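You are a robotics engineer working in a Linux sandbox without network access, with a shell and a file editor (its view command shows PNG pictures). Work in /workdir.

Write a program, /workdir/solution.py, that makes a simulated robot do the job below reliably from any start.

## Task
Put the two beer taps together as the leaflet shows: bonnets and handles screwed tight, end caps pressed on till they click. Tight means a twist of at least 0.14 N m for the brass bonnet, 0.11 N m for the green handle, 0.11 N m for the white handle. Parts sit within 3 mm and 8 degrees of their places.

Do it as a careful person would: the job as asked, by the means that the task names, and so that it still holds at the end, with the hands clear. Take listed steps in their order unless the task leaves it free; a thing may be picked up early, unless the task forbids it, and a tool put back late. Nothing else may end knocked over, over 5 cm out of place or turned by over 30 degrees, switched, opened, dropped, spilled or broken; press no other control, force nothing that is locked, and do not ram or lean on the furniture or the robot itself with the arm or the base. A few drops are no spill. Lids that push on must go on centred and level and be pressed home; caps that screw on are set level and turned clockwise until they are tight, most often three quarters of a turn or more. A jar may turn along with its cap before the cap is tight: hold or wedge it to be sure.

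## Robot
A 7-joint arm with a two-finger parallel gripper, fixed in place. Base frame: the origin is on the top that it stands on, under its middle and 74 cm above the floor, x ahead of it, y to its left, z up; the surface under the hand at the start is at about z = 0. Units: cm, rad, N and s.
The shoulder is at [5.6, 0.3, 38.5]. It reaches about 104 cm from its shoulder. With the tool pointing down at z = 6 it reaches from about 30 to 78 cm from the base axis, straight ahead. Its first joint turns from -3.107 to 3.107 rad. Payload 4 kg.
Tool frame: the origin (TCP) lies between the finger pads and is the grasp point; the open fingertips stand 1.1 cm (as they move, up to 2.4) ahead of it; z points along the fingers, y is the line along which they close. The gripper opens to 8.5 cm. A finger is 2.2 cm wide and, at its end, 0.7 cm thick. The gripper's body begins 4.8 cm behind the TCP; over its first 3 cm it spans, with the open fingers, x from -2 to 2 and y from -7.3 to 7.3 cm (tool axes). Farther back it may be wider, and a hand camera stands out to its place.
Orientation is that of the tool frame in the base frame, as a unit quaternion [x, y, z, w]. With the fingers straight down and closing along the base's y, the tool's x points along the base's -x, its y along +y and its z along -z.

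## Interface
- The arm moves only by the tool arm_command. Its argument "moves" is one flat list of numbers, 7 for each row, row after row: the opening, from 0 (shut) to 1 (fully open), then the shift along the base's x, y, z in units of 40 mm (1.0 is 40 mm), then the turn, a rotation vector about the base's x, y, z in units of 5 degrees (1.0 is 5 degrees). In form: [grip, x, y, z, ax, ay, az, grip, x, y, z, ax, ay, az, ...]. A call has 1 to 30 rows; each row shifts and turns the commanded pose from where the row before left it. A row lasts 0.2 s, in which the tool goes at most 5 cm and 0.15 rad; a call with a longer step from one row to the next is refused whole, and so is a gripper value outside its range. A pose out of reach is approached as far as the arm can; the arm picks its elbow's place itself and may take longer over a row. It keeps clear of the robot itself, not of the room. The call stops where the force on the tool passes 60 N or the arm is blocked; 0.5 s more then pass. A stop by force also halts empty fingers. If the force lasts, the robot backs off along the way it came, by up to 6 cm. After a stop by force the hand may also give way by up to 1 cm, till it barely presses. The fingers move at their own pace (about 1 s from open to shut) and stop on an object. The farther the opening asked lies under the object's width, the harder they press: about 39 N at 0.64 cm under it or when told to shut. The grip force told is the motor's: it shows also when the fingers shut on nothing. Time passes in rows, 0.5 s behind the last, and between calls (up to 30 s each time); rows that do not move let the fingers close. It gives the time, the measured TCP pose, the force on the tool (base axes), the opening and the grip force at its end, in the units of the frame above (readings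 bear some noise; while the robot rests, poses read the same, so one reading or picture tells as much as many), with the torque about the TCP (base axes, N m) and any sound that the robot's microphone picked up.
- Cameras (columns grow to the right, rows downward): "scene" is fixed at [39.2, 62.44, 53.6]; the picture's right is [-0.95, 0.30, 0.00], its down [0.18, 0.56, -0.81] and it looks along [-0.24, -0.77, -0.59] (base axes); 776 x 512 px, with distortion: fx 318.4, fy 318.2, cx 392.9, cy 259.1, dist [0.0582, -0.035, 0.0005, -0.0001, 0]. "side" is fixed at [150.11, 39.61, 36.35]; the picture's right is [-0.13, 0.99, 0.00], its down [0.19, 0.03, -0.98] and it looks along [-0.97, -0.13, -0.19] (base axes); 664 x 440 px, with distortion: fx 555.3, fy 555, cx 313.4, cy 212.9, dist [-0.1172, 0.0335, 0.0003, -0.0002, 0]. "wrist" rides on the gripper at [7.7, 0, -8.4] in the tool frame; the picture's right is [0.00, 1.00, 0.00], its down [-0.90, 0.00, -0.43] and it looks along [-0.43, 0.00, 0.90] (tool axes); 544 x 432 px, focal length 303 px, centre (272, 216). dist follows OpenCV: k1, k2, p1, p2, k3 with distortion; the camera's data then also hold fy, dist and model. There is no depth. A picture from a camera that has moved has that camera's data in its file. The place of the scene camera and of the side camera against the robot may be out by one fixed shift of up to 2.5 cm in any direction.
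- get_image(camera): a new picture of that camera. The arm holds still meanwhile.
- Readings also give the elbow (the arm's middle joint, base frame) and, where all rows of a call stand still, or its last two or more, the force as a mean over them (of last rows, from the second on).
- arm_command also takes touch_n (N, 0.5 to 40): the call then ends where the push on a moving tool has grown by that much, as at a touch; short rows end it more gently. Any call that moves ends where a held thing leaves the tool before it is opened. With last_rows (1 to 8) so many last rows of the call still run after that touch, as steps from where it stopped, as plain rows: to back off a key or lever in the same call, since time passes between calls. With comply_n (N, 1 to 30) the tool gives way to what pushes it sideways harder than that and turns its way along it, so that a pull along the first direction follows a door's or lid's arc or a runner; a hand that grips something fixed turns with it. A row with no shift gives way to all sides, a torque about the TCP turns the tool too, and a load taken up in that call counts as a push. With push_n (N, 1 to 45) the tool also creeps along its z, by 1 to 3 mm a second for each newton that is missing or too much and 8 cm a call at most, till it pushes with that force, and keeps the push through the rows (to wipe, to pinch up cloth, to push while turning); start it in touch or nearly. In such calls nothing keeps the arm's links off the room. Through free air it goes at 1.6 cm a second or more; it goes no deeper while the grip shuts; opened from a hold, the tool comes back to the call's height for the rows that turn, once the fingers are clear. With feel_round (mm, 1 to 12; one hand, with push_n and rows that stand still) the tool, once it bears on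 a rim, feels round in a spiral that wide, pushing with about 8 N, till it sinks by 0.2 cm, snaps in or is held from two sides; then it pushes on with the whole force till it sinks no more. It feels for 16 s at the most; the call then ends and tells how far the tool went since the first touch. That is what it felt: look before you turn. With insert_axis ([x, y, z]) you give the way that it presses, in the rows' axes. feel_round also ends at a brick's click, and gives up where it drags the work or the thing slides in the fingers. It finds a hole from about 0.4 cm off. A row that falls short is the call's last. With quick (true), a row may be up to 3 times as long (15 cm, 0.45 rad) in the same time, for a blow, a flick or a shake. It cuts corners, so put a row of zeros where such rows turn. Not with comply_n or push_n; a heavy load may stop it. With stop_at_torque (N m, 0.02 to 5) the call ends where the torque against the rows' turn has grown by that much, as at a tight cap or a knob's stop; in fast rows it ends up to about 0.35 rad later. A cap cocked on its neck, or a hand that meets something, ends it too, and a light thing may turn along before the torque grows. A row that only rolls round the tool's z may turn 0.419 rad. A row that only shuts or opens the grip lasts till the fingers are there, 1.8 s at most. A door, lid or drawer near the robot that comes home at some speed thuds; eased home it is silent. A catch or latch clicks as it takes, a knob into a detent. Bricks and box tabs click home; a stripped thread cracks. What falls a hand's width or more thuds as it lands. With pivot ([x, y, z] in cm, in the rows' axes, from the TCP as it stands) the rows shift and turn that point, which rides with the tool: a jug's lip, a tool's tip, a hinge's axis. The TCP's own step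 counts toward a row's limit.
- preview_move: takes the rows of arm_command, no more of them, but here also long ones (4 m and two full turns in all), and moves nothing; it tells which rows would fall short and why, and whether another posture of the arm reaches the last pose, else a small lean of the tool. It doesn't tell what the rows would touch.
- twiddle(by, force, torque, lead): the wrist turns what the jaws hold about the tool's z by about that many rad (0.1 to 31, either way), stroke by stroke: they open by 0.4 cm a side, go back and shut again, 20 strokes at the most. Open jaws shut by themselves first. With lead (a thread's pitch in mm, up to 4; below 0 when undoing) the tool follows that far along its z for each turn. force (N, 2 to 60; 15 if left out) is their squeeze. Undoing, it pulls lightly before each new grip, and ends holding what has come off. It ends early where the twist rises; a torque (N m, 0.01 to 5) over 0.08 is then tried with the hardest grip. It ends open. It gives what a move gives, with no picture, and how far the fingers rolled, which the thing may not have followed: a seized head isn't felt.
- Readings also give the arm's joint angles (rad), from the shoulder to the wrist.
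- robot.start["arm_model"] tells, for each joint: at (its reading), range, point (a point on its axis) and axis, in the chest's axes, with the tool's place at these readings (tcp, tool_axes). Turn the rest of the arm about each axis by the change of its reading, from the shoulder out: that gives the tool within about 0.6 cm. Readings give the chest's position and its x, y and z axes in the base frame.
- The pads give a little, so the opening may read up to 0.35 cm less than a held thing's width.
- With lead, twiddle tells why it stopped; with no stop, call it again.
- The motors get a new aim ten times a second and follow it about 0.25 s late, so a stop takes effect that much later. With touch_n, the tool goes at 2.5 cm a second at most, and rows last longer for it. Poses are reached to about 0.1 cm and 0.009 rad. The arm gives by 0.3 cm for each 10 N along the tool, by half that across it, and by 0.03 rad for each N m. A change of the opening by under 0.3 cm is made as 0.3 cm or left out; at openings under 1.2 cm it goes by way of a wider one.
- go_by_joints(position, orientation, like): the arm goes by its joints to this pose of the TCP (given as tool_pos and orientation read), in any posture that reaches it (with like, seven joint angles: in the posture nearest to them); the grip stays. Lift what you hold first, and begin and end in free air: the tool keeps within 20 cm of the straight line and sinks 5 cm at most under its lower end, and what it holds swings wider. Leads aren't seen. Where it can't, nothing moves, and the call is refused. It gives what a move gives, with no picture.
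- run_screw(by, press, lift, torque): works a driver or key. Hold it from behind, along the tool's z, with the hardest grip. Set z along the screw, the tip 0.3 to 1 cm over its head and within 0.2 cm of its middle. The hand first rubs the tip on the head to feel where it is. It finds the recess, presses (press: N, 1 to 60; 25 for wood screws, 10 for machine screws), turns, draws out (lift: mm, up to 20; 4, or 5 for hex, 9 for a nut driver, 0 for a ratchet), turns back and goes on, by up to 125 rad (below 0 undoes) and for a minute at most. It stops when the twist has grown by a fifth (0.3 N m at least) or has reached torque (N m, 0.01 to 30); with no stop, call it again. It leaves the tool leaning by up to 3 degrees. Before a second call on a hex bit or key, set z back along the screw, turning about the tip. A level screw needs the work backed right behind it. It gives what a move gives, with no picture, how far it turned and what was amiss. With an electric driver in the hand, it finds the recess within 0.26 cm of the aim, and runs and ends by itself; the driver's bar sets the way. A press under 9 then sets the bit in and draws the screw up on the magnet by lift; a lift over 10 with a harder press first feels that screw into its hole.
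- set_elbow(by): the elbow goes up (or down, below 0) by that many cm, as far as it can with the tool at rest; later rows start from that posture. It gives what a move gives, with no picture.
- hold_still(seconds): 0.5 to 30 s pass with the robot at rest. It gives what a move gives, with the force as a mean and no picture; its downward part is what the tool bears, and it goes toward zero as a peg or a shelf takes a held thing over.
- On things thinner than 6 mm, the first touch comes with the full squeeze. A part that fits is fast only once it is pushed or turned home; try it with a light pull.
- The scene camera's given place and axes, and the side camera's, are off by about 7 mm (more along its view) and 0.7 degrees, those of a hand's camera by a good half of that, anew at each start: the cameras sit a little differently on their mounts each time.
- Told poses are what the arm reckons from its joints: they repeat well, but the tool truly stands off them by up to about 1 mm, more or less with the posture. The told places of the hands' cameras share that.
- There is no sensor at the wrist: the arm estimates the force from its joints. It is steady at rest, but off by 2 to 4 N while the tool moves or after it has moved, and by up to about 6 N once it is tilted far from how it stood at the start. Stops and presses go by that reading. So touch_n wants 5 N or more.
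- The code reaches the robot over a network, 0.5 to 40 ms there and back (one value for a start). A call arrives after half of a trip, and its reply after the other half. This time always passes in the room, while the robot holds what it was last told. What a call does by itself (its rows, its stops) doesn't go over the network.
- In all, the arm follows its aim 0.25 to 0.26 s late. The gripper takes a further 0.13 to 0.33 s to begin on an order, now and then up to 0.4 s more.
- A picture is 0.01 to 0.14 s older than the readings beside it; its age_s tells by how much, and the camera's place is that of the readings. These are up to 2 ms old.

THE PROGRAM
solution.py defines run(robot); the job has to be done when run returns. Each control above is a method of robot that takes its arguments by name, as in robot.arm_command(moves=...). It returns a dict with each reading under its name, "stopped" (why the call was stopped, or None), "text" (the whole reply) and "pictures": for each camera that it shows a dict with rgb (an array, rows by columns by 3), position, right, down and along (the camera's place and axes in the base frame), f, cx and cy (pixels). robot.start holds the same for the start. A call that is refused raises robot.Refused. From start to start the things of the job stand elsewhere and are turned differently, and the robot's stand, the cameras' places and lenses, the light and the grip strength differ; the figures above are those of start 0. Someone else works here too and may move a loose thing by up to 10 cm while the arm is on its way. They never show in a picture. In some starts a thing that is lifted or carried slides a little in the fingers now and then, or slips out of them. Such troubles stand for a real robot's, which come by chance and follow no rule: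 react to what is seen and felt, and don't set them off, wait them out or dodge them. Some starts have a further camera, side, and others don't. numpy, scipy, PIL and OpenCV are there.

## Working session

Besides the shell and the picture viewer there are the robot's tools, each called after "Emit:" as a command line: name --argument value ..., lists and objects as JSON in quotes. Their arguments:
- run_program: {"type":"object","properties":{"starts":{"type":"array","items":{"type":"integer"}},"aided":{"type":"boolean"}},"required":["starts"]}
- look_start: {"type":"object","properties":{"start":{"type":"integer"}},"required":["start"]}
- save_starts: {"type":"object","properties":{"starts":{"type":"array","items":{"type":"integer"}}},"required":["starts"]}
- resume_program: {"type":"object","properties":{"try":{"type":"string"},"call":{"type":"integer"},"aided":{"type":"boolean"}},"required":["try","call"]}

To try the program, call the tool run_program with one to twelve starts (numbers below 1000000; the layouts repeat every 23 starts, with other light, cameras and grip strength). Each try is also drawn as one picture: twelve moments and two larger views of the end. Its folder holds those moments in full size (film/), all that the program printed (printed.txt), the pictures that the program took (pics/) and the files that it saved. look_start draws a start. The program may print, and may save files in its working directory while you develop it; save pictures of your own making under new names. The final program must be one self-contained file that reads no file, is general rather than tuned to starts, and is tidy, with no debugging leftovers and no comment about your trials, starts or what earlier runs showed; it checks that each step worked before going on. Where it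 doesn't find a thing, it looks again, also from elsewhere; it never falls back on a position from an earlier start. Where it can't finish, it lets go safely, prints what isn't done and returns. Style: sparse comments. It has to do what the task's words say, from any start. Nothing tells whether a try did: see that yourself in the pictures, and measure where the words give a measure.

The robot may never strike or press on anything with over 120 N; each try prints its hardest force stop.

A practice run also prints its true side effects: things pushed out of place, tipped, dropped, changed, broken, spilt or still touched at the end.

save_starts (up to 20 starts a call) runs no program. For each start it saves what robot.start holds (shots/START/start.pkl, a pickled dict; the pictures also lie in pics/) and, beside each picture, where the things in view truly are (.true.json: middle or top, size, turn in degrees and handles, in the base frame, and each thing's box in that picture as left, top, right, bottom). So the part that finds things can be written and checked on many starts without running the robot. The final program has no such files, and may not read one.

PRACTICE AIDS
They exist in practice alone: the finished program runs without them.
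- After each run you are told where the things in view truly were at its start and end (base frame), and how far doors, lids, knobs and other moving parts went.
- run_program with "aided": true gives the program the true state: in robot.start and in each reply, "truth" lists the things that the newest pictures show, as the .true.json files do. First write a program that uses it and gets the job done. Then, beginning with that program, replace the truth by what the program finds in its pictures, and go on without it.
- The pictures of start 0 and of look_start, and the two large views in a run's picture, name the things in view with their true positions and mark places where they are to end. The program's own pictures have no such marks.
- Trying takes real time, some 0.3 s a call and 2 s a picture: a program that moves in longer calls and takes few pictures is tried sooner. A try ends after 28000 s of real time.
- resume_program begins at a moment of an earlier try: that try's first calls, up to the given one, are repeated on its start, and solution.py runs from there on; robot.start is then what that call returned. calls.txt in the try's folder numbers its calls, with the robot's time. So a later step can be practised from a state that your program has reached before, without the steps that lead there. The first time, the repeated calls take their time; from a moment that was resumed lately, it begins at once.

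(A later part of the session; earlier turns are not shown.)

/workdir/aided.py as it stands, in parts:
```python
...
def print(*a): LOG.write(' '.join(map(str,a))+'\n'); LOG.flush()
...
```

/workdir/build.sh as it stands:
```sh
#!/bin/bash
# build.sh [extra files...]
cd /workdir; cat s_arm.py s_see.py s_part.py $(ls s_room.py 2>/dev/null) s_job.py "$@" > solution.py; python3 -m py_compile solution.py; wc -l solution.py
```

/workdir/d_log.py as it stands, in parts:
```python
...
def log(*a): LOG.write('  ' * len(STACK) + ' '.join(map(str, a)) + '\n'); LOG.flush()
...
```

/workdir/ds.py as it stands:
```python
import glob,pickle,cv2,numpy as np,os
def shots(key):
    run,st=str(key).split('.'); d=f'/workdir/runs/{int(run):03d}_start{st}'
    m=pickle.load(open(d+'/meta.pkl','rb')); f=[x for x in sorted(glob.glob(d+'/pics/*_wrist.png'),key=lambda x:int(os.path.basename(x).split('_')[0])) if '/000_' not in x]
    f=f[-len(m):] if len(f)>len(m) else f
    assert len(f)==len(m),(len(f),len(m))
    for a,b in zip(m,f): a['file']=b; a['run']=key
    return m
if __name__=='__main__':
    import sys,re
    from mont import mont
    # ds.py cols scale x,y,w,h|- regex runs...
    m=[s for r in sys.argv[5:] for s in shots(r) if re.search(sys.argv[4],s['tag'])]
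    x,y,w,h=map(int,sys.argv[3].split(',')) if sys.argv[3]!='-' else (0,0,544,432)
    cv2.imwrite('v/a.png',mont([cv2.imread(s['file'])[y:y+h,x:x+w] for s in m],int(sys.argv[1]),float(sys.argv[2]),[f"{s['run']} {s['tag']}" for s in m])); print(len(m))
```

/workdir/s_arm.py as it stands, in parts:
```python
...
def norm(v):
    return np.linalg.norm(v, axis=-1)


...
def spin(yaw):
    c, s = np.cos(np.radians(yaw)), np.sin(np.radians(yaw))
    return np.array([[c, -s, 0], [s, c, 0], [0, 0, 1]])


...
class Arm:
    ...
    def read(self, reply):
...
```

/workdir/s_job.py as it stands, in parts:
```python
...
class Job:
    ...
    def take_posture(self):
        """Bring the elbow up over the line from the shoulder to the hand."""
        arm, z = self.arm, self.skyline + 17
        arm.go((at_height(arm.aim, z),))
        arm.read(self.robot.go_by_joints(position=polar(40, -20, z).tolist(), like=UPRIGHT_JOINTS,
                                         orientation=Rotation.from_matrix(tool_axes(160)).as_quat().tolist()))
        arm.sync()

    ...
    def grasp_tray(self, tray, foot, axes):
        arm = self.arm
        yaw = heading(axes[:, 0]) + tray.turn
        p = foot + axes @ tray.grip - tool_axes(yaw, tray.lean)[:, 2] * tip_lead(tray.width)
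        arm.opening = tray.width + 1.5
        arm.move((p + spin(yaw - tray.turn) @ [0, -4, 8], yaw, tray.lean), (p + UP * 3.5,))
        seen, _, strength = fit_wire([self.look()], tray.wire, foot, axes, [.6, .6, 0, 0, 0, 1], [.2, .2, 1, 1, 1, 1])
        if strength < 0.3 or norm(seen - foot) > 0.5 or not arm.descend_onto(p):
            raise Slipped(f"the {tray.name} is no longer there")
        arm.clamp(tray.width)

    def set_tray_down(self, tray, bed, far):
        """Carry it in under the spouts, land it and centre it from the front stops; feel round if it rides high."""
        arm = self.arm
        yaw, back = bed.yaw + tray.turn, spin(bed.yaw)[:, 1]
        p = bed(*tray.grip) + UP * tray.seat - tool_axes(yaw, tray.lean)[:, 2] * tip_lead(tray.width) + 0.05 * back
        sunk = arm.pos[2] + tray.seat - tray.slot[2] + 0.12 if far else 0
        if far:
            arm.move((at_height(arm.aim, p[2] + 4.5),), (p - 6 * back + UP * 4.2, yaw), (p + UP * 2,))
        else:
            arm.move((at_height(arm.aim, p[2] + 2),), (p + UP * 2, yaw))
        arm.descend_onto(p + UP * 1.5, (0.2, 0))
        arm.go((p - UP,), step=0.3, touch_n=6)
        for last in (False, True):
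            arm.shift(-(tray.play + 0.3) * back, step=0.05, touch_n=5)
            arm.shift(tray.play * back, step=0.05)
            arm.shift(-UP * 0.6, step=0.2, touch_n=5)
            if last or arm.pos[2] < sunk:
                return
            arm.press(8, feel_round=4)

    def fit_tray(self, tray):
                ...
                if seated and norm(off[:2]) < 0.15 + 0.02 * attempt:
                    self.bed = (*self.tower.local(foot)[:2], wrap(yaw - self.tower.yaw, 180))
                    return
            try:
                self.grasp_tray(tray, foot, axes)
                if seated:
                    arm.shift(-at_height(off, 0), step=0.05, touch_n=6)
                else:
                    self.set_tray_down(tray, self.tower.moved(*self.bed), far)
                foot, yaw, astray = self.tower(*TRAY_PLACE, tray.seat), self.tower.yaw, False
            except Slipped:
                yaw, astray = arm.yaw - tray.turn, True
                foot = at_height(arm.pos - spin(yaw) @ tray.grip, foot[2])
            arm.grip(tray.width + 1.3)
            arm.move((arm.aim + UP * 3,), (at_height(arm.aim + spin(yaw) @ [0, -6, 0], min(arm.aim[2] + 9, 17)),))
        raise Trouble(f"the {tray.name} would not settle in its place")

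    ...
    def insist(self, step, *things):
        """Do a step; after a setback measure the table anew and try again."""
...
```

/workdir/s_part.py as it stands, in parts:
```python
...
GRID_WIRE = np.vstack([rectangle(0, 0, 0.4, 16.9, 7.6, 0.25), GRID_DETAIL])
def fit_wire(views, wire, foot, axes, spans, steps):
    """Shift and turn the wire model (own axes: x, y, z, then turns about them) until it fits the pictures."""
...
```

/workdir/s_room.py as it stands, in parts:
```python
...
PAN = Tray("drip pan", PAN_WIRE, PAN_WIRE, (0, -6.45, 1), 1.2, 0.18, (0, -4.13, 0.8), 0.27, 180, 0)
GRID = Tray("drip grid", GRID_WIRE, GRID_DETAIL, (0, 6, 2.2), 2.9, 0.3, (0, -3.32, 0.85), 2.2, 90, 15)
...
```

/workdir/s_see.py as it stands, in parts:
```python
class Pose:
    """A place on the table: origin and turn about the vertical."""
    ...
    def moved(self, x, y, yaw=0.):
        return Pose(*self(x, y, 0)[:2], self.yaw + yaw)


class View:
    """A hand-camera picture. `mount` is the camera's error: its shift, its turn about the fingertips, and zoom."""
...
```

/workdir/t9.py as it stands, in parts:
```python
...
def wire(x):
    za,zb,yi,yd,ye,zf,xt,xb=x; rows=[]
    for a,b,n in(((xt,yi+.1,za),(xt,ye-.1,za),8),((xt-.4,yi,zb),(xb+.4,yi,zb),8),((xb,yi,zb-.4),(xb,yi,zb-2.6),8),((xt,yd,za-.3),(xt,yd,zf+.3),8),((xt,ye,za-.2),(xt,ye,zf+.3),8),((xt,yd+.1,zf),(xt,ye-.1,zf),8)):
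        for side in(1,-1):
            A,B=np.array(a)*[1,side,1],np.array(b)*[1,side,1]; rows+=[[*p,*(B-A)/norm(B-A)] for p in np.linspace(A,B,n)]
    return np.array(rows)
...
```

Emit:
run_program --starts '[25,34,13,16,18,0]' --aided true

```text
start 25: the program ran to its end; ended at 176 s after 88 calls; force stops 0; side effects: none; picture: runs/039_start25/film.png
truly, at the start (base frame, cm): tap tower middle [49.2, 12.6, 11.2], turned 46.0 degrees; drip pan middle [32.5, -16.7, 2.1], turned 34.0 degrees; drip grid middle [25.6, -6.3, 3.1], turned 34.0 degrees; rubber seal middle [67.5, 18.1, 1.4], turned 45.0 degrees; friction ring middle [74.6, 25.1, 1.4], turned 45.0 degrees; steel collar middle [63.6, 21.9, 1.7], turned 45.0 degrees; rubber seal middle [71.1, 21.6, 1.4], turned 45.0 degrees; friction ring middle [78.1, 28.7, 1.4], turned 45.0 degrees; steel collar middle [67.2, 25.5, 1.7], turned 45.0 degrees; brass bonnet middle [60.8, 28.3, 2.4], turned 45.0 degrees; green handle middle [62.9, 40.3, 5.1], turned 45.0 degrees; orange end cap middle [70.7, 29.0, 1.9], turned 45.0 degrees; brass bonnet middle [67.9, 35.4, 2.4], turned 45.0 degrees; white handle middle [55.8, 33.3, 5.1], turned 45.0 degrees; blue end cap middle [74.2, 32.6, 1.9], turned 45.0 degrees; left curtain middle [14.2, 59.9, 43.4], slid to 64.46 (shut 0.0, open 80.6)
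truly, at the end (base frame, cm): tap tower middle [49.1, 12.6, 11.2], turned 46.0 degrees; drip pan middle [53.2, 8.5, 2.3], turned 46.0 degrees; drip grid middle [53.1, 8.6, 3.8], turned 46.0 degrees; rubber seal middle [67.5, 18.1, 1.4], turned 45.0 degrees; friction ring middle [74.6, 25.1, 1.4], turned 45.0 degrees; steel collar middle [63.6, 21.9, 1.7], turned 45.0 degrees; rubber seal middle [71.1, 21.6, 1.4], turned 45.0 degrees; friction ring middle [78.1, 28.7, 1.4], turned 45.0 degrees; steel collar middle [67.2, 25.5, 1.7], turned 45.0 degrees; brass bonnet middle [60.8, 28.3, 2.4], turned 45.0 degrees; green handle middle [62.9, 40.3, 5.1], turned 45.0 degrees; orange end cap middle [70.7, 29.0, 1.9], turned 45.0 degrees; brass bonnet middle [67.9, 35.4, 2.4], turned 45.0 degrees; white handle middle [55.8, 33.3, 5.1], turned 45.0 degrees; blue end cap middle [74.2, 32.6, 1.9], turned 45.0 degrees; drip tray board middle [28.9, -11.3, 1.1], turned 34.0 degrees
truly, parts that move: left curtain slides from 0 (shut) to 806 (open) mm: 644.6 at the start, 644.6 to 644.6 on the way, 644.6 at the end

start 34: the program ran to its end; ended at 1111 s after 466 calls; force stops 0; side effects: none; picture: runs/039_start34/film.png
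truly, at the start (base frame, cm): tap tower middle [47.8, 10.6, 11.2], turned 33.0 degrees; drip pan middle [34.3, -14.1, 2.1], turned 55.0 degrees; drip grid middle [24.1, -6.9, 3.1], turned 55.0 degrees; rubber seal middle [67.5, 18.1, 1.4], turned 45.0 degrees; friction ring middle [74.6, 25.1, 1.4], turned 45.0 degrees; steel collar middle [63.6, 21.9, 1.7], turned 45.0 degrees; rubber seal middle [71.1, 21.6, 1.4], turned 45.0 degrees; friction ring middle [78.1, 28.7, 1.4], turned 45.0 degrees; steel collar middle [67.2, 25.5, 1.7], turned 45.0 degrees; brass bonnet middle [60.8, 28.3, 2.4], turned 45.0 degrees; green handle middle [62.9, 40.3, 5.1], turned 45.0 degrees; orange end cap middle [70.7, 29.0, 1.9], turned 45.0 degrees; brass bonnet middle [67.9, 35.4, 2.4], turned 45.0 degrees; white handle middle [55.8, 33.3, 5.1], turned 45.0 degrees; blue end cap middle [74.2, 32.6, 1.9], turned 45.0 degrees; tap parts board middle [65.7, 30.4, 1.1], turned 45.0 degrees
truly, at the end (base frame, cm): tap tower middle [47.8, 10.6, 11.2], turned 33.0 degrees; drip pan middle [51.1, 5.7, 2.3], turned 33.0 degrees; drip grid middle [51.0, 5.8, 3.8], turned 33.0 degrees; rubber seal middle [67.5, 18.1, 1.4], turned 45.0 degrees; friction ring middle [74.6, 25.1, 1.4], turned 45.0 degrees; steel collar middle [63.6, 21.9, 1.7], turned 45.0 degrees; rubber seal middle [71.1, 21.6, 1.4], turned 45.0 degrees; friction ring middle [78.1, 28.7, 1.4], turned 45.0 degrees; steel collar middle [67.2, 25.5, 1.7], turned 45.0 degrees; brass bonnet middle [60.8, 28.3, 2.4], turned 45.0 degrees; green handle middle [62.9, 40.3, 5.1], turned 45.0 degrees; orange end cap middle [70.7, 29.0, 1.9], turned 45.0 degrees; brass bonnet middle [67.9, 35.4, 2.4], turned 45.0 degrees;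 white handle middle [55.8, 33.3, 5.1], turned 45.0 degrees; blue end cap middle [74.2, 32.6, 1.9], turned 45.0 degrees; drip tray board middle [29.0, -10.3, 1.1], turned 55.0 degrees

start 13: the program ran to its end; ended at 1551 s after 652 calls; force stops 0; side effects: none; picture: runs/039_start13/film.png
truly, at the start (base frame, cm): tap tower middle [50.6, 9.0, 11.2], turned 58.0 degrees; drip pan middle [32.4, -14.5, 2.1], turned 40.0 degrees; drip grid middle [24.2, -5.0, 3.1], turned 40.0 degrees; rubber seal middle [67.5, 18.1, 1.4], turned 45.0 degrees; friction ring middle [74.6, 25.1, 1.4], turned 45.0 degrees; steel collar middle [63.6, 21.9, 1.7], turned 45.0 degrees; rubber seal middle [71.1, 21.6, 1.4], turned 45.0 degrees; friction ring middle [78.1, 28.7, 1.4], turned 45.0 degrees; steel collar middle [67.2, 25.5, 1.7], turned 45.0 degrees; brass bonnet middle [60.8, 28.3, 2.4], turned 45.0 degrees; green handle middle [62.9, 40.3, 5.1], turned 45.0 degrees; orange end cap middle [70.7, 29.0, 1.9], turned 45.0 degrees; brass bonnet middle [67.9, 35.4, 2.4], turned 45.0 degrees; white handle middle [55.8, 33.3, 5.1], turned 45.0 degrees; blue end cap middle [74.2, 32.6, 1.9], turned 45.0 degrees; drip tray board middle [28.1, -9.6, 1.1], turned 40.0 degrees
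truly, at the end (base frame, cm): tap tower middle [50.5, 8.9, 11.2], turned 58.0 degrees; drip pan middle [55.3, 5.8, 2.3], turned 58.0 degrees; drip grid middle [55.5, 6.4, 3.4], turned 58.0 degrees; rubber seal middle [67.5, 18.1, 1.4], turned 45.0 degrees; friction ring middle [74.6, 25.1, 1.4], turned 45.0 degrees; steel collar middle [63.6, 21.9, 1.7], turned 45.0 degrees; rubber seal middle [71.1, 21.6, 1.4], turned 45.0 degrees; friction ring middle [78.1, 28.7, 1.4], turned 45.0 degrees; steel collar middle [67.2, 25.5, 1.7], turned 45.0 degrees; brass bonnet middle [60.8, 28.3, 2.4], turned 45.0 degrees; green handle middle [62.9, 40.3, 5.1], turned 45.0 degrees; orange end cap middle [70.7, 29.0, 1.9], turned 45.0 degrees; brass bonnet middle [67.9, 35.4, 2.4], turned 45.0 degrees; white handle middle [55.8, 33.3, 5.1], turned 45.0 degrees; blue end cap middle [74.2, 32.6, 1.9], turned 45.0 degrees; tap parts board middle [65.7, 30.4, 1.1], turned 45.0 degrees
Stopped: the drip grid would not settle in its place. Not done: drip grid, first seal, second seal, first friction ring, second friction ring, first bonnet, second bonnet, first collar, second collar, green handle, white handle, orange cap, blue cap.

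start 16: the program ran to its end; ended at 349 s after 169 calls; force stops 0; side effects: none; picture: runs/039_start16/film.png
truly, at the start (base frame, cm): tap tower middle [46.5, 11.4, 11.2], turned 54.0 degrees; drip pan middle [33.3, -12.5, 2.1], turned 49.0 degrees; drip grid middle [23.8, -4.3, 3.1], turned 49.0 degrees; rubber seal middle [67.5, 18.1, 1.4], turned 45.0 degrees; friction ring middle [74.6, 25.1, 1.4], turned 45.0 degrees; steel collar middle [63.6, 21.9, 1.7], turned 45.0 degrees; rubber seal middle [71.1, 21.6, 1.4], turned 45.0 degrees; friction ring middle [78.1, 28.7, 1.4], turned 45.0 degrees; steel collar middle [67.2, 25.5, 1.7], turned 45.0 degrees; brass bonnet middle [60.8, 28.3, 2.4], turned 45.0 degrees; green handle middle [62.9, 40.3, 5.1], turned 45.0 degrees; orange end cap middle [70.7, 29.0, 1.9], turned 45.0 degrees; brass bonnet middle [67.9, 35.4, 2.4], turned 45.0 degrees; white handle middle [55.8, 33.3, 5.1], turned 45.0 degrees; blue end cap middle [74.2, 32.6, 1.9], turned 45.0 degrees; drip tray board middle [28.4, -8.2, 1.1], turned 49.0 degrees
truly, at the end (base frame, cm): tap tower middle [46.4, 11.3, 11.2], turned 54.0 degrees; drip pan middle [51.1, 7.9, 2.3], turned 54.0 degrees; drip grid middle [51.3, 7.9, 3.8], turned 54.0 degrees; rubber seal middle [67.5, 18.1, 1.4], turned 45.0 degrees; friction ring middle [74.6, 25.1, 1.4], turned 45.0 degrees; steel collar middle [63.6, 21.9, 1.7], turned 45.0 degrees; rubber seal middle [71.1, 21.6, 1.4], turned 45.0 degrees; friction ring middle [78.1, 28.7, 1.4], turned 45.0 degrees; steel collar middle [67.2, 25.5, 1.7], turned 45.0 degrees; brass bonnet middle [60.8, 28.3, 2.4], turned 45.0 degrees; green handle middle [62.9, 40.3, 5.1], turned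 45.0 degrees; orange end cap middle [70.7, 29.0, 1.9], turned 45.0 degrees; brass bonnet middle [67.9, 35.4, 2.4], turned 45.0 degrees; white handle middle [55.8, 33.3, 5.1], turned 45.0 degrees; blue end cap middle [74.2, 32.6, 1.9], turned 45.0 degrees; drip tray board middle [28.4, -8.2, 1.1], turned 49.0 degrees

start 18: the program ran to its end; ended at 171 s after 88 calls; force stops 0; side effects: none; picture: runs/039_start18/film.png
truly, at the start (base frame, cm): tap tower middle [49.3, 11.1, 11.2], turned 49.0 degrees; drip pan middle [30.6, -16.6, 2.1], turned 33.0 degrees; drip grid middle [23.8, -6.1, 3.1], turned 33.0 degrees; rubber seal middle [66.9, 18.6, 1.4], turned 45.0 degrees; friction ring middle [73.9, 25.7, 1.4], turned 45.0 degrees; steel collar middle [63.0, 22.5, 1.7], turned 45.0 degrees; rubber seal middle [70.4, 22.1, 1.4], turned 45.0 degrees; friction ring middle [77.5, 29.2, 1.4], turned 45.0 degrees; steel collar middle [66.5, 26.0, 1.7], turned 45.0 degrees; brass bonnet middle [60.2, 28.8, 2.4], turned 45.0 degrees; green handle middle [62.2, 40.8, 5.1], turned 45.0 degrees; orange end cap middle [70.0, 29.5, 1.9], turned 45.0 degrees; brass bonnet middle [67.2, 35.9, 2.4], turned 45.0 degrees; white handle middle [55.2, 33.8, 5.1], turned 45.0 degrees; blue end cap middle [73.6, 33.1, 1.9], turned 45.0 degrees; orange t-shirt middle [27.9, 31.3, 1.3], its own corners (two of the hem, then the upper outer ends) [[16.6, 32.6, 2.5], [26.8, 42.9, 2.4], [23.3, 29.7, 1.0], [30.0, 34.8, 0.5]], the middle of its top edge [34.3, 25.0, 0.6], 22% lying open
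truly, at the end (base frame, cm): tap tower middle [49.3, 11.0, 11.2], turned 49.0 degrees; drip pan middle [53.6, 7.1, 2.3], turned 49.0 degrees; drip grid middle [53.6, 7.2, 3.8], turned 49.0 degrees; rubber seal middle [66.9, 18.6, 1.4], turned 45.0 degrees; friction ring middle [73.9, 25.7, 1.4], turned 45.0 degrees; steel collar middle [63.0, 22.5, 1.7], turned 45.0 degrees; rubber seal middle [70.4, 22.1, 1.4], turned 45.0 degrees; friction ring middle [77.5, 29.2, 1.4], turned 45.0 degrees; steel collar middle [66.5, 26.0, 1.7], turned 45.0 degrees; brass bonnet middle [60.2, 28.8, 2.4], turned 45.0 degrees; green handle middle [62.2, 40.8, 5.1], turned 45.0 degrees; orange end cap middle [70.0, 29.5, 1.9], turned 45.0 degrees; brass bonnet middle [67.2, 35.9, 2.4], turned 45.0 degrees; white handle middle [55.2, 33.8, 5.1], turned 45.0 degrees; blue end cap middle [73.6, 33.1, 1.9], turned 45.0 degrees; drip tray board middle [27.1, -11.2, 1.1], turned 33.0 degrees

start 0: the program ran to its end; ended at 176 s after 88 calls; force stops 0; side effects: none; picture: runs/039_start0/film.png
truly, at the start (base frame, cm): tap tower middle [49.4, 12.8, 11.2], turned 42.0 degrees; drip pan middle [35.0, -12.7, 2.1], turned 30.0 degrees; drip grid middle [28.7, -1.9, 3.1], turned 30.0 degrees; rubber seal middle [67.5, 18.1, 1.4], turned 45.0 degrees; friction ring middle [74.6, 25.1, 1.4], turned 45.0 degrees; steel collar middle [63.6, 21.9, 1.7], turned 45.0 degrees; rubber seal middle [71.1, 21.6, 1.4], turned 45.0 degrees; friction ring middle [78.1, 28.7, 1.4], turned 45.0 degrees; steel collar middle [67.2, 25.5, 1.7], turned 45.0 degrees; brass bonnet middle [60.8, 28.3, 2.4], turned 45.0 degrees; green handle middle [62.9, 40.3, 5.1], turned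 45.0 degrees; orange end cap middle [70.7, 29.0, 1.9], turned 45.0 degrees; brass bonnet middle [67.9, 35.4, 2.4], turned 45.0 degrees; white handle middle [55.8, 33.3, 5.1], turned 45.0 degrees; blue end cap middle [74.2, 32.6, 1.9], turned 45.0 degrees; drip tray board middle [31.7, -7.1, 1.1], turned 30.0 degrees
truly, at the end (base frame, cm): tap tower middle [49.3, 12.8, 11.2], turned 42.0 degrees; drip pan middle [53.1, 8.4, 2.3], turned 42.0 degrees; drip grid middle [53.2, 8.4, 3.8], turned 42.0 degrees; rubber seal middle [67.5, 18.1, 1.4], turned 45.0 degrees; friction ring middle [74.6, 25.1, 1.4], turned 45.0 degrees; steel collar middle [63.6, 21.9, 1.7], turned 45.0 degrees; rubber seal middle [71.1, 21.6, 1.4], turned 45.0 degrees; friction ring middle [78.1, 28.7, 1.4], turned 45.0 degrees; steel collar middle [67.2, 25.5, 1.7], turned 45.0 degrees; brass bonnet middle [60.8, 28.3, 2.4], turned 45.0 degrees; green handle middle [62.9, 40.3, 5.1], turned 45.0 degrees; orange end cap middle [70.7, 29.0, 1.9], turned 45.0 degrees; brass bonnet middle [67.9, 35.4, 2.4], turned 45.0 degrees; white handle middle [55.8, 33.3, 5.1], turned 45.0 degrees; blue end cap middle [74.2, 32.6, 1.9], turned 45.0 degrees; drip tray board middle [31.7, -7.1, 1.1], turned 30.0 degrees
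```

```bash
cd /workdir; cat > tl.sh <<'E'
#!/bin/bash
r=${1%.*}; s=${1#*.}; f=$(printf "/workdir/runs/%03d_start%s/log.txt" $r $s)
grep -v "touch_n': 10\|fit_plates\|in_place\|find_wire\|find_plate" $f | sed 's/stopped in row \([0-9]*\): the force on the tool changed.*/T\1/; s/  */ /g; s/rel \[.*//; s/cpu.*//; s/(view view)//; s/arm {.touch_n.: \([0-9]*\)}/t\1/; s/ F \[/ F[/; s/find_tray -> .*TRUE/seen TRUE/; s/stopped in row//' | cut -c1-110 | sed -n "${2:-1},${3:-60}p"
E
chmod +x tl.sh; ./tl.sh 39.34 1 75
```

```text
take_posture -> None 
survey -> None (P(47.77 10.45 33.1) P(65.73 30.21 45.0) P(29.00 -10.47 54.9) [-0.08 -0.1 0.16 0.09 -0.6 -0.57 
BED (-0.3, -5.75, 0)
== drip pan call 19 t 34.3
 seen TRUE [34.3, -14.1, 2.1] y55.0 t0 
 fit_wire -> ([ 34.28 -13.98 0.84] rv[-0.64 0.4 55.35] 0.57) 
 grasp_tray -> None TRUE [34.5, -14.2, 2.1] y55.0 t0 
 #33 t6 [52.99 2.08 4.38] F[-0.2, 0.6, 0.5] gap 0.29 T7
 #34 t5 [52.91 1.98 4.43] F[-0.6, 1.0, -1.3] gap 0.29 T10
 #36 t5 [52.9 2.16 4.4 ] F[-0.1, 0.0, -1.6] gap 0.29 T3
 #37 arm {'push_n': 8, 'feel_round': 4} [53.24 2.25 4.06] F[-0.4, 1.6, -2.5] gap 0.29  6: it sank and bears ag
 #38 t5 [53.28 2.24 4.09] F[-1.3, 2.8, -1.6] gap 0.31 T7
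 #40 t5 [53.21 2.33 4.1 ] F[-1.5, 1.9, -1.0] gap 0.29 T3
 set_tray_down -> None TRUE [51.0, 5.8, 2.3] y33.0 t0 
 seen TRUE [51.1, 5.8, 2.3] y33.0 t0 
 fit_wire -> ([51. 5.81 0.98] rv[ 0.24 0.53 33.38] 0.76) 
 fit_wire -> ([51.07 5.87 0.97] rv[ 0.24 0.53 33.57] 0.62) 
 grasp_tray -> None TRUE [51.1, 5.8, 2.3] y33.0 t0 
 #53 t6 [53.19 2.21 3.99] F[-1.4, 1.5, 0.7] gap 0.29 
 seen TRUE [51.0, 5.6, 2.3] y33.0 t0 
 fit_wire -> ([50.93 5.58 0.98] rv[ 0.19 0.25 33.19] 0.76) 
fit_tray -> None TRUE [51.0, 5.6, 2.3] y33.0 t0 
== drip grid call 59 t 105.5
 seen TRUE [24.1, -6.9, 3.1] y55.0 t0 
 fit_wire -> ([24.21 -7.03 2.12] rv[ 0.52 0.41 54.98] 0.53) 
 grasp_tray -> None TRUE [24.0, -7.0, 3.1] y55.0 t0 
 #73 t6 [52.75 2.17 6.14] F[0.4, 0.7, 0.7] gap 2.21 T7
 #74 t5 [52.9 1.85 6.15] F[-1.3, 3.5, 2.0] gap 2.21 
 #76 t5 [52.95 1.91 6.06] F[0.2, 0.2, -0.3] gap 2.21 T3
 #77 arm {'push_n': 8, 'feel_round': 4} [52.11 1.91 5.9 ] F[0.3, -10.7, 9.3] gap 2.23 
 #78 t5 [52.17 1.92 5.93] F[0.8, 0.3, 0.2] gap 2.23 T12
 #80 t5 [52.2 2.02 5.94] F[1.6, -1.7, 1.3] gap 2.23 T3
 set_tray_down -> None TRUE [50.1, 5.4, 4.1] y33.0 t3 
 seen TRUE [50.0, 5.4, 3.5] y33.0 t6 
 fit_wire -> ([51.08 5.01 3.96] rv[-3.6 1.05 33.94] 0.43) 
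 fit_wire -> ([51.22 4.53 4. ] rv[-3.6 1.05 34.13] 0.43) 
 !! grasp_tray Slipped the fingers missed it TRUE [50.0, 5.4, 3.5] y33.0 t6 
 seen TRUE [50.0, 5.4, 3.5] y33.0 t6 
 fit_wire -> ([50.93 5.84 2.34] rv[-1.18 5.93 32.43] 0.60) 
 fit_wire -> ([50.85 5.97 2.35] rv[-1.15 5.94 32.93] 0.39) 
 !! grasp_tray Slipped the drip grid is no longer there TRUE [50.0, 5.4, 3.4] y33.0 t6 
 seen TRUE [50.0, 5.4, 3.4] y33.0 t6 
 fit_wire -> ([50.86 5.11 3.7 ] rv[-2.36 0.82 32.44] 0.43) 
 fit_wire -> ([50.85 4.66 3.72] rv[-2.35 0.86 34.38] 0.44) 
 !! grasp_tray Slipped the fingers missed it TRUE [50.0, 5.4, 3.4] y33.0 t6 
 seen TRUE [50.0, 5.4, 3.4] y33.0 t6 
 fit_wire -> ([50.97 4.96 3.71] rv[ 2.23 1.1 30.14] 0.44) 
 fit_wire -> ([50.75 4.7 3.71] rv[ 2.25 1.07 31.89] 0.38) 
 !! grasp_tray Slipped the fingers missed it TRUE [50.5, 5.7, 3.4] y33.0 t6 
 seen TRUE [50.5, 5.7, 3.4] y33.0 t6 
 fit_wire -> ([51.88 5.9 2.98] rv[ 0.42 2.84 32.12] 0.45) 
 fit_wire -> ([51.55 6.07 3. ] rv[ 0.42 2.84 32.25] 0.34) 
 !! grasp_tray Slipped the drip grid is no longer there TRUE [50.5, 5.7, 3.4] y33.0 t6 
 seen TRUE [50.5, 5.7, 3.4] y33.0 t6 
 fit_wire -> ([50.4 5.51 2.31] rv[-0.16 5.85 32.58] 0.64) 
 fit_wire -> ([50.11 5.74 2.33] rv[-0.11 5.86 33.71] 0.45) 
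 !! grasp_tray Slipped the drip grid is no longer there TRUE [50.5, 5.7, 3.4] y33.0 t6 
 #178 arm {} [53.77 0.46 10.23] F[0.2, 0.9, 3.1] gap 3.48  3: the held thing left the tool; the commanded pose
!! fit_tray Trouble the arm was stopped on its way ( 3: the held thing left the tool; the commanded pose is no
 #180 t15 [53.84 0.41 13.27] F[-0.3, -0.3, 0.8] gap 4.97 
let_go -> None TRUE [50.5, 5.7, 3.4] y33.0 t6 
survey -> None (P(47.80 10.51 33.0) P(65.84 30.24 44.7) P(28.98 -10.46 54.9) [-0.08 -0.1 0.16 0.09 -0.6 -0.57 
== drip grid call 197 t 412.4
 seen TRUE [50.5, 5.7, 3.4] y33.0 t6 
 fit_wire -> ([50.29 5.64 2.29] rv[-3.72 5.53 32.96] 0.69) 
 fit_wire -> ([50.26 5.62 2.29] rv[-3.69 5.56 33.64] 0.50) 
 grasp_tray -> None TRUE [50.4, 5.6, 3.4] y33.0 t6 
 #227 t6 [52.74 2.2 5.91] F[-0.3, 0.8, 0.5] gap 2.23 T8
 #228 t5 [52.95 1.91 5.96] F[-3.1, 4.1, 1.5] gap 2.23 
 #230 t5 [52.93 1.95 5.93] F[-1.0, 1.5, 2.3] gap 2.23 T3
 #231 arm {'push_n': 8, 'feel_round': 4} [52.13 1.47 5.92] F[1.1, -0.6, 8.4] gap 2.23 
 #232 t5 [52.18 1.45 5.91] F[0.4, 1.8, 0.2] gap 2.23 T10
 #234 t5 [51.99 1.66 5.93] F[0.1, 0.9, 0.9] gap 2.23 T3
 set_tray_down -> None TRUE [49.8, 5.1, 3.5] y33.0 t7 
 seen TRUE [49.8, 5.1, 3.5] y33.0 t7 
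```

```bash
cd /workdir; ./tl.sh 39.13 1 75
```

```text
take_posture -> None 
survey -> None (P(50.42 8.98 58.4) P(65.62 30.46 45.1) P(28.05 -9.56 40.5) [-0.13 -0.37 0.38 -0.53 -0.16 -0.05
BED (0.3, -5.75, 0)
== drip pan call 19 t 33.7
 seen TRUE [32.4, -14.5, 2.1] y40.0 t0 
 fit_wire -> ([ 32.3 -14.42 0.94] rv[-0.25 0.32 40.71] 0.59) 
 grasp_tray -> None TRUE [32.4, -14.5, 2.1] y41.0 t0 
 #33 t6 [58.91 4.08 5.37] F[2.2, -0.1, 1.1] gap 0.29 T4
 #34 t5 [59.21 3.81 5.35] F[-1.3, 2.4, -0.6] gap 0.32 
 #36 t5 [59.18 3.84 5.32] F[0.4, 1.5, -0.8] gap 0.29 T3
 #37 arm {'push_n': 8, 'feel_round': 4} [59.07 3.9 4.89] F[-0.4, 0.3, -1.6] gap 0.29  6: it sank and bears aga
 #38 t5 [59.13 3.87 4.82] F[-0.1, 1.3, 0.2] gap 0.32 T10
 #40 t5 [59. 3.94 4.88] F[2.9, -1.2, -0.3] gap 0.32 T3
 set_tray_down -> None TRUE [55.5, 6.0, 2.3] y59.0 t0 
 seen TRUE [55.5, 6.0, 2.3] y59.0 t0 
 fit_wire -> ([55.42 6.03 1.1 ] rv[-0.19 0.2 59.16] 0.76) 
fit_tray -> None TRUE [55.5, 6.0, 2.3] y59.0 t0 
== drip grid call 46 t 89.0
 seen TRUE [24.2, -5.0, 3.1] y40.0 t0 
 fit_wire -> ([24.34 -5.18 2.17] rv[ 0.93 0.07 40.51] 0.57) 
 grasp_tray -> None TRUE [24.2, -5.0, 3.1] y40.0 t0 
 #63 t6 [59.03 4.37 6.14] F[3.2, 0.9, 0.7] gap 2.2 T8
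 #64 t5 [59.35 4.19 6.19] F[-0.1, 3.8, 0.3] gap 2.2 
 #66 t5 [59.23 4.28 6.17] F[0.4, -0.2, 0.8] gap 2.2 T3
 #67 arm {'push_n': 8, 'feel_round': 4} [59.28 4.09 5.91] F[0.7, 2.3, 12.0] gap 2.2 
 #68 t5 [59.33 4.11 5.9 ] F[1.2, 1.5, 1.7] gap 2.23 T9
 #70 t5 [59.14 4.29 5.97] F[1.5, 0.5, -0.4] gap 2.23 T3
 set_tray_down -> None TRUE [55.8, 6.4, 4.0] y58.0 t4 
 seen TRUE [55.9, 6.3, 3.4] y59.0 t6 
 fit_wire -> ([56.02 6.29 3.39] rv[-0.78 2.27 60.23] 0.41) 
 fit_wire -> ([56.15 5.69 3.41] rv[-0.76 2.27 60.79] 0.40) 
 !! grasp_tray Slipped the drip grid is no longer there TRUE [55.9, 6.3, 3.4] y59.0 t6 
 seen TRUE [55.9, 6.3, 3.4] y59.0 t6 
 fit_wire -> ([55.97 6.39 2.45] rv[ 8.01 -3.21 59.29] 0.60) 
 fit_wire -> ([55.76 6.5 2.47] rv[ 7.99 -3.3 60.47] 0.41) 
 !! grasp_tray Slipped the drip grid is no longer there TRUE [55.9, 6.3, 3.4] y59.0 t6 
 seen TRUE [55.9, 6.4, 3.4] y59.0 t6 
 fit_wire -> ([55.91 6.42 3.23] rv[ 1.3 2.18 59.82] 0.40) 
 fit_wire -> ([55.91 5.84 3.23] rv[ 1.31 2.18 59.95] 0.41) 
 !! grasp_tray Slipped the drip grid is no longer there TRUE [55.9, 6.4, 3.4] y59.0 t6 
 seen TRUE [55.9, 6.4, 3.4] y59.0 t6 
 fit_wire -> ([55.92 6.36 3.16] rv[ 0.6 2.12 59.94] 0.40) 
 fit_wire -> ([55.9 5.82 3.16] rv[ 0.6 2.12 59.88] 0.39) 
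 !! grasp_tray Slipped the drip grid is no longer there TRUE [55.9, 6.4, 3.4] y59.0 t6 
 seen TRUE [55.9, 6.4, 3.4] y59.0 t6 
 fit_wire -> ([55.83 6.49 2.46] rv[ 1.9 -6.52 59.11] 0.70) 
 fit_wire -> ([55.92 6.45 2.47] rv[ 1.91 -6.51 58.8 ] 0.57) 
 grasp_tray -> None TRUE [55.9, 6.5, 3.4] y58.0 t6 
 #145 t6 [59.06 4.34 5.98] F[1.3, 0.5, -0.5] gap 2.23 T9
 #146 t5 [59.34 4.16 5.95] F[-1.8, 3.4, 1.2] gap 2.23 
 #148 t5 [59.23 4.25 5.96] F[0.6, 1.2, 0.7] gap 2.23 T3
 #149 arm {'push_n': 8, 'feel_round': 4} [58.9 4.22 5.96] F[1.9, 0.1, 9.3] gap 2.23 
 #150 t5 [59.11 4.16 5.92] F[1.1, 0.8, 1.3] gap 2.23 T11
 #152 t5 [58.95 4.35 5.99] F[1.9, 1.6, 0.7] gap 2.23 T3
 set_tray_down -> None TRUE [55.6, 6.5, 3.5] y59.0 t6 
 seen TRUE [55.6, 6.5, 3.4] y59.0 t6 
 fit_wire -> ([55.75 6.5 2.46] rv[ 7.1 -3.48 59.01] 0.61) 
 fit_wire -> ([55.49 6.65 2.48] rv[ 7.09 -3.51 59.51] 0.45) 
 !! grasp_tray Slipped the drip grid is no longer there TRUE [55.6, 6.5, 3.4] y59.0 t6 
 seen TRUE [55.6, 6.5, 3.4] y59.0 t6 
 fit_wire -> ([55.61 6.58 2.47] rv[ 1.47 -6.66 59.02] 0.68) 
 fit_wire -> ([55.68 6.54 2.47] rv[ 1.51 -6.64 58.27] 0.57) 
 grasp_tray -> None TRUE [55.7, 6.5, 3.4] y58.0 t6 
 #191 t6 [58.99 4.39 6.6 ] F[1.6, -0.1, 1.4] gap 2.2 T6
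 #192 t5 [59.39 4.02 6.58] F[0.6, 1.8, 1.1] gap 2.2 
 #194 t5 [59.19 4.17 6.6 ] F[2.2, 1.3, 0.1] gap 2.2 T3
 #195 arm {'push_n': 8, 'feel_round': 4} [59.35 4.1 5.93] F[1.5, 0.9, 1.4] gap 2.2  6: it sank and bears again
 #196 t5 [59.43 4.13 6.06] F[0.1, 0.5, 1.8] gap 2.23 T6
 #198 t5 [59.13 4.26 5.97] F[0.4, 0.0, 1.7] gap 2.23 T3
 set_tray_down -> None TRUE [55.8, 6.4, 3.5] y58.0 t6 
 seen TRUE [55.8, 6.4, 3.4] y58.0 t6 
 fit_wire -> ([55.94 6.36 2.47] rv[ 7.01 -3.74 58.49] 0.59) 
 fit_wire -> ([55.69 6.53 2.49] rv[ 7. -3.79 59.18] 0.44) 
 !! grasp_tray Slipped the drip grid is no longer there TRUE [55.8, 6.4, 3.4] y58.0 t6 
!! fit_tray Trouble the drip grid would not settle in its place TRUE [55.8, 6.4, 3.4] y58.0 t6 
```

```bash
cd /workdir; cat > t20.py <<'E'
import sys,time
exec(open('s_arm.py').read()+open('s_see.py').read()+open('s_part.py').read())
from ds import shots
np.set_printoptions(precision=2,suppress=True)
def view(s):
    pic=dict(s['cam']); pic['rgb']=cv2.imread(s['file'])[...,::-1].copy()
    return View(pic,s['mount'],s['pos'],s['axes'],s['gap'])
def find_wire2(views, wire, foot, yaw, tiles):
    stages = (([4, 4, 1, 0, 0, 9 + 30 * (len(tiles) > 1)], [.4, .4, 1, 1, 1, 3]),
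              ([0, 2, 1.5, 16, 0, 0], [1, .2, .25, 2, 1, 1]), ([1.5, 0, .5, 0, 10, 4], [.25, 1, .25, 1, 2, 2]),
              ([.1, .4, .4, 4, 1, 1], [.2, .2, .2, 2, 2, 2]))
    fits = []
    for x, y, tilt in product(tiles, tiles, (0,) if len(tiles) > 1 else (0, -6, 6)):
        fit = foot + spin(yaw) @ [8 * x, 8 * y, 0], spin(yaw) @ Rotation.from_euler("y", tilt, degrees=True).as_matrix()
        for spans, steps in stages:
            fit = fit_wire(views, wire[::3], *fit[:2], spans, steps)
        fits.append(fit)
    best = max(fits, key=lambda fit: fit[2] - max(0, -fit[0][2]))
    best = fit_wire(views, wire, *best[:2], [2.6, 1, 1.2, 1, 1, 1], [.2, .2, .2, 2, 2, 2])
    return fit_wire(views, wire, *best[:2], [.2, .4, .6, 4, 2, 1], [.2, .2, .2, 2, 2, 2])
for key in ('39.13','39.34'):
    S=[s for s in shots(key) if 'find_tray' in s['tag'] and 'grid' in s['tag'] and s['pos'][2]<22]
    n=0
    for a,b in zip(S[::2],S[1::2]):
        t=[t for t in a['truth'] if t['name']=='drip grid']
        if not t or t[0]['tilt']<4: continue
        t=t[0]; tw=Pose(*a['poses']['tower']); V=[view(a),view(b)]; out=[]
        for f in (find_wire,find_wire2):
            foot,axes,st=f(V,GRID_WIRE,tw(0,-5.75,2.9),tw.yaw,(0,))
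            out.append('%s %.2f'%((foot+axes[:,2]*0.9-t['centre'])@spin(tw.yaw),st))
        print(key,t['tilt'],*out); n+=1
        if n>5: break
E
time python3 t20.py
```

```text
39.13 6 [ 0.58 -0.48  1.4 ] 0.51 [ 0.58 -0.48  1.4 ] 0.51
39.13 6 [ 0.61 -0.55  1.49] 0.51 [-0.92 -0.78  1.88] 0.55
39.13 6 [ 0.56 -0.56  1.44] 0.50 [-0.57 -0.43  1.22] 0.52
39.13 6 [ 0.54 -0.57  1.46] 0.51 [-0.06  0.12 -0.04] 0.67
39.13 6 [ 0.47 -0.6   1.42] 0.51 [-0.05  0.14 -0.1 ] 0.66
39.13 6 [ 0.51 -0.6   1.42] 0.50 [-0.01  0.18  0.09] 0.56
39.34 6 [ 0.54 -0.76  1.19] 0.55 [-0.1   0.03 -0.24] 0.64
39.34 6 [ 0.57 -0.85  1.2 ] 0.56 [-0.11 -0.03 -0.26] 0.65
39.34 6 [ 0.51 -0.85  1.25] 0.55 [-0.08 -0.07 -0.18] 0.65
39.34 6 [ 0.56 -0.76  1.22] 0.57 [-0.15  0.04 -0.26] 0.65
39.34 6 [ 0.55 -0.72  1.14] 0.56 [ 0.55 -0.72  1.13] 0.56
39.34 6 [ 0.66 -0.99  1.47] 0.52 [-0.18  0.   -0.18] 0.65
real	1m15.992s
user	1m7.118s
sys	0m6.982s
```

```bash
cd /workdir; python3 - <<'E'
s=open('t20.py').read()
s=s.replace("    fits = []\n    for x, y, tilt in product(tiles, tiles, (0,) if len(tiles) > 1 else (0, -6, 6)):\n        fit = foot + spin(yaw) @ [8 * x, 8 * y, 0], spin(yaw) @ Rotation.from_euler(\"y\", tilt, degrees=True).as_matrix()",
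"    fits = [fit_wire(views, wire[::3], foot, spin(yaw), [1.2, 1, .5, 0, 6, 2], [.2, .2, .5, 1, 6, 2])]\n    for x, y in product(tiles, tiles):\n        fit = foot + spin(yaw) @ [8 * x, 8 * y, 0], spin(yaw)")
s=s.replace("for f in (find_wire,find_wire2)","for f in (find_wire2,)").replace("n>5","n>9")
open('t20.py','w').write(s)
E
time python3 t20.py
```

```text
39.13 6 [ 0.    0.22 -0.11] 0.66
39.13 6 [0.02 0.12 0.03] 0.65
39.13 6 [ 0.03  0.17 -0.05] 0.66
39.13 6 [-0.05  0.12 -0.04] 0.67
39.13 6 [-0.06  0.15 -0.11] 0.66
39.13 6 [-0.06  0.13 -0.05] 0.67
39.13 6 [-0.03  0.12 -0.11] 0.66
39.13 6 [-0.03  0.11 -0.08] 0.66
39.13 6 [-0.    0.1  -0.07] 0.66
39.13 6 [-0.    0.13 -0.04] 0.64
39.34 6 [-0.1   0.03 -0.24] 0.64
39.34 6 [-0.11 -0.02 -0.27] 0.65
39.34 6 [-0.08 -0.08 -0.16] 0.65
39.34 6 [-0.15  0.04 -0.25] 0.65
39.34 6 [-0.11  0.09 -0.28] 0.63
39.34 6 [-0.18  0.   -0.18] 0.65
39.34 6 [-0.1   0.03 -0.22] 0.66
39.34 6 [-2.3   1.52 -1.56] 0.17
39.34 6 [-0.12  0.05 -0.19] 0.67
39.34 7 [ 0.74 -0.92  1.38] 0.57
real	0m47.239s
user	0m41.034s
sys	0m4.884s
```

```bash
cd /workdir; python3 - <<'E'
def edit(p,*pairs):
    s=open(p).read()
    for a,b in pairs:
        assert s.count(a)==1,a
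        s=s.replace(a,b)
    open(p,'w').write(s)
edit('s_part.py',('''    fits = []
    for x in tiles:
        for y in tiles:
            fit = foot + spin(yaw) @ [8 * x, 8 * y, 0], spin(yaw)
            for spans, steps in stages:
                fit = fit_wire(views, wire[::3], *fit[:2], spans, steps)
            fits.append(fit)
''','''    fits = [fit_wire(views, wire[::3], foot, spin(yaw), [1.2, 1, .5, 0, 6, 2], [.2, .2, .5, 1, 6, 2])]
    for x, y in product(tiles, tiles):
        fit = foot + spin(yaw) @ [8 * x, 8 * y, 0], spin(yaw)
        for spans, steps in stages:
            fit = fit_wire(views, wire[::3], *fit[:2], spans, steps)
        fits.append(fit)
'''))
edit('s_job.py',("            if last or arm.pos[2] < sunk:\n","            if last or tray is GRID or arm.pos[2] < sunk:\n"),
('land it and centre it from the front stops; feel round if it rides high."""','land it and centre it from the front stops; a high pan feels round."""'),
("                    self.set_tray_down(tray, self.tower.moved(*self.bed), far)\n","                    aside = 0 if far else (0, 0.2, -0.2)[attempt % 3]\n                    self.set_tray_down(tray, self.tower.moved(*self.bed).moved(aside, 0), far)\n"),
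("strength < 0.3 or norm(seen - foot) > 0.5 or","strength < 0.25 or norm(seen - foot) > 0.7 or"))
E
cat > d_tray.py <<'E'


_std, FIRST = Job.set_tray_down, set()
def std(self, tray, bed, far):
    k = int(abs(self.tower.origin[0] * 1000)) % 4
    if tray.name not in FIRST:
        FIRST.add(tray.name)
        off = [(0.5, 0), (-0.8, 0), (0, 0.9), (0.9, -0.6)][(k + len(FIRST)) % 4]
        log('OFFSET', off); bed = bed.moved(*off)
    return _std(self, tray, bed, far)
Job.set_tray_down = std
def tray_run(self):
    self.take_posture()
    for tray in (PAN, GRID):
        self.insist(self.fit_tray, tray); self.done.append(tray.name)
Job.run = tray_run
E
./build.sh d_log.py d_tray.py
```

```text
1361 solution.py
```

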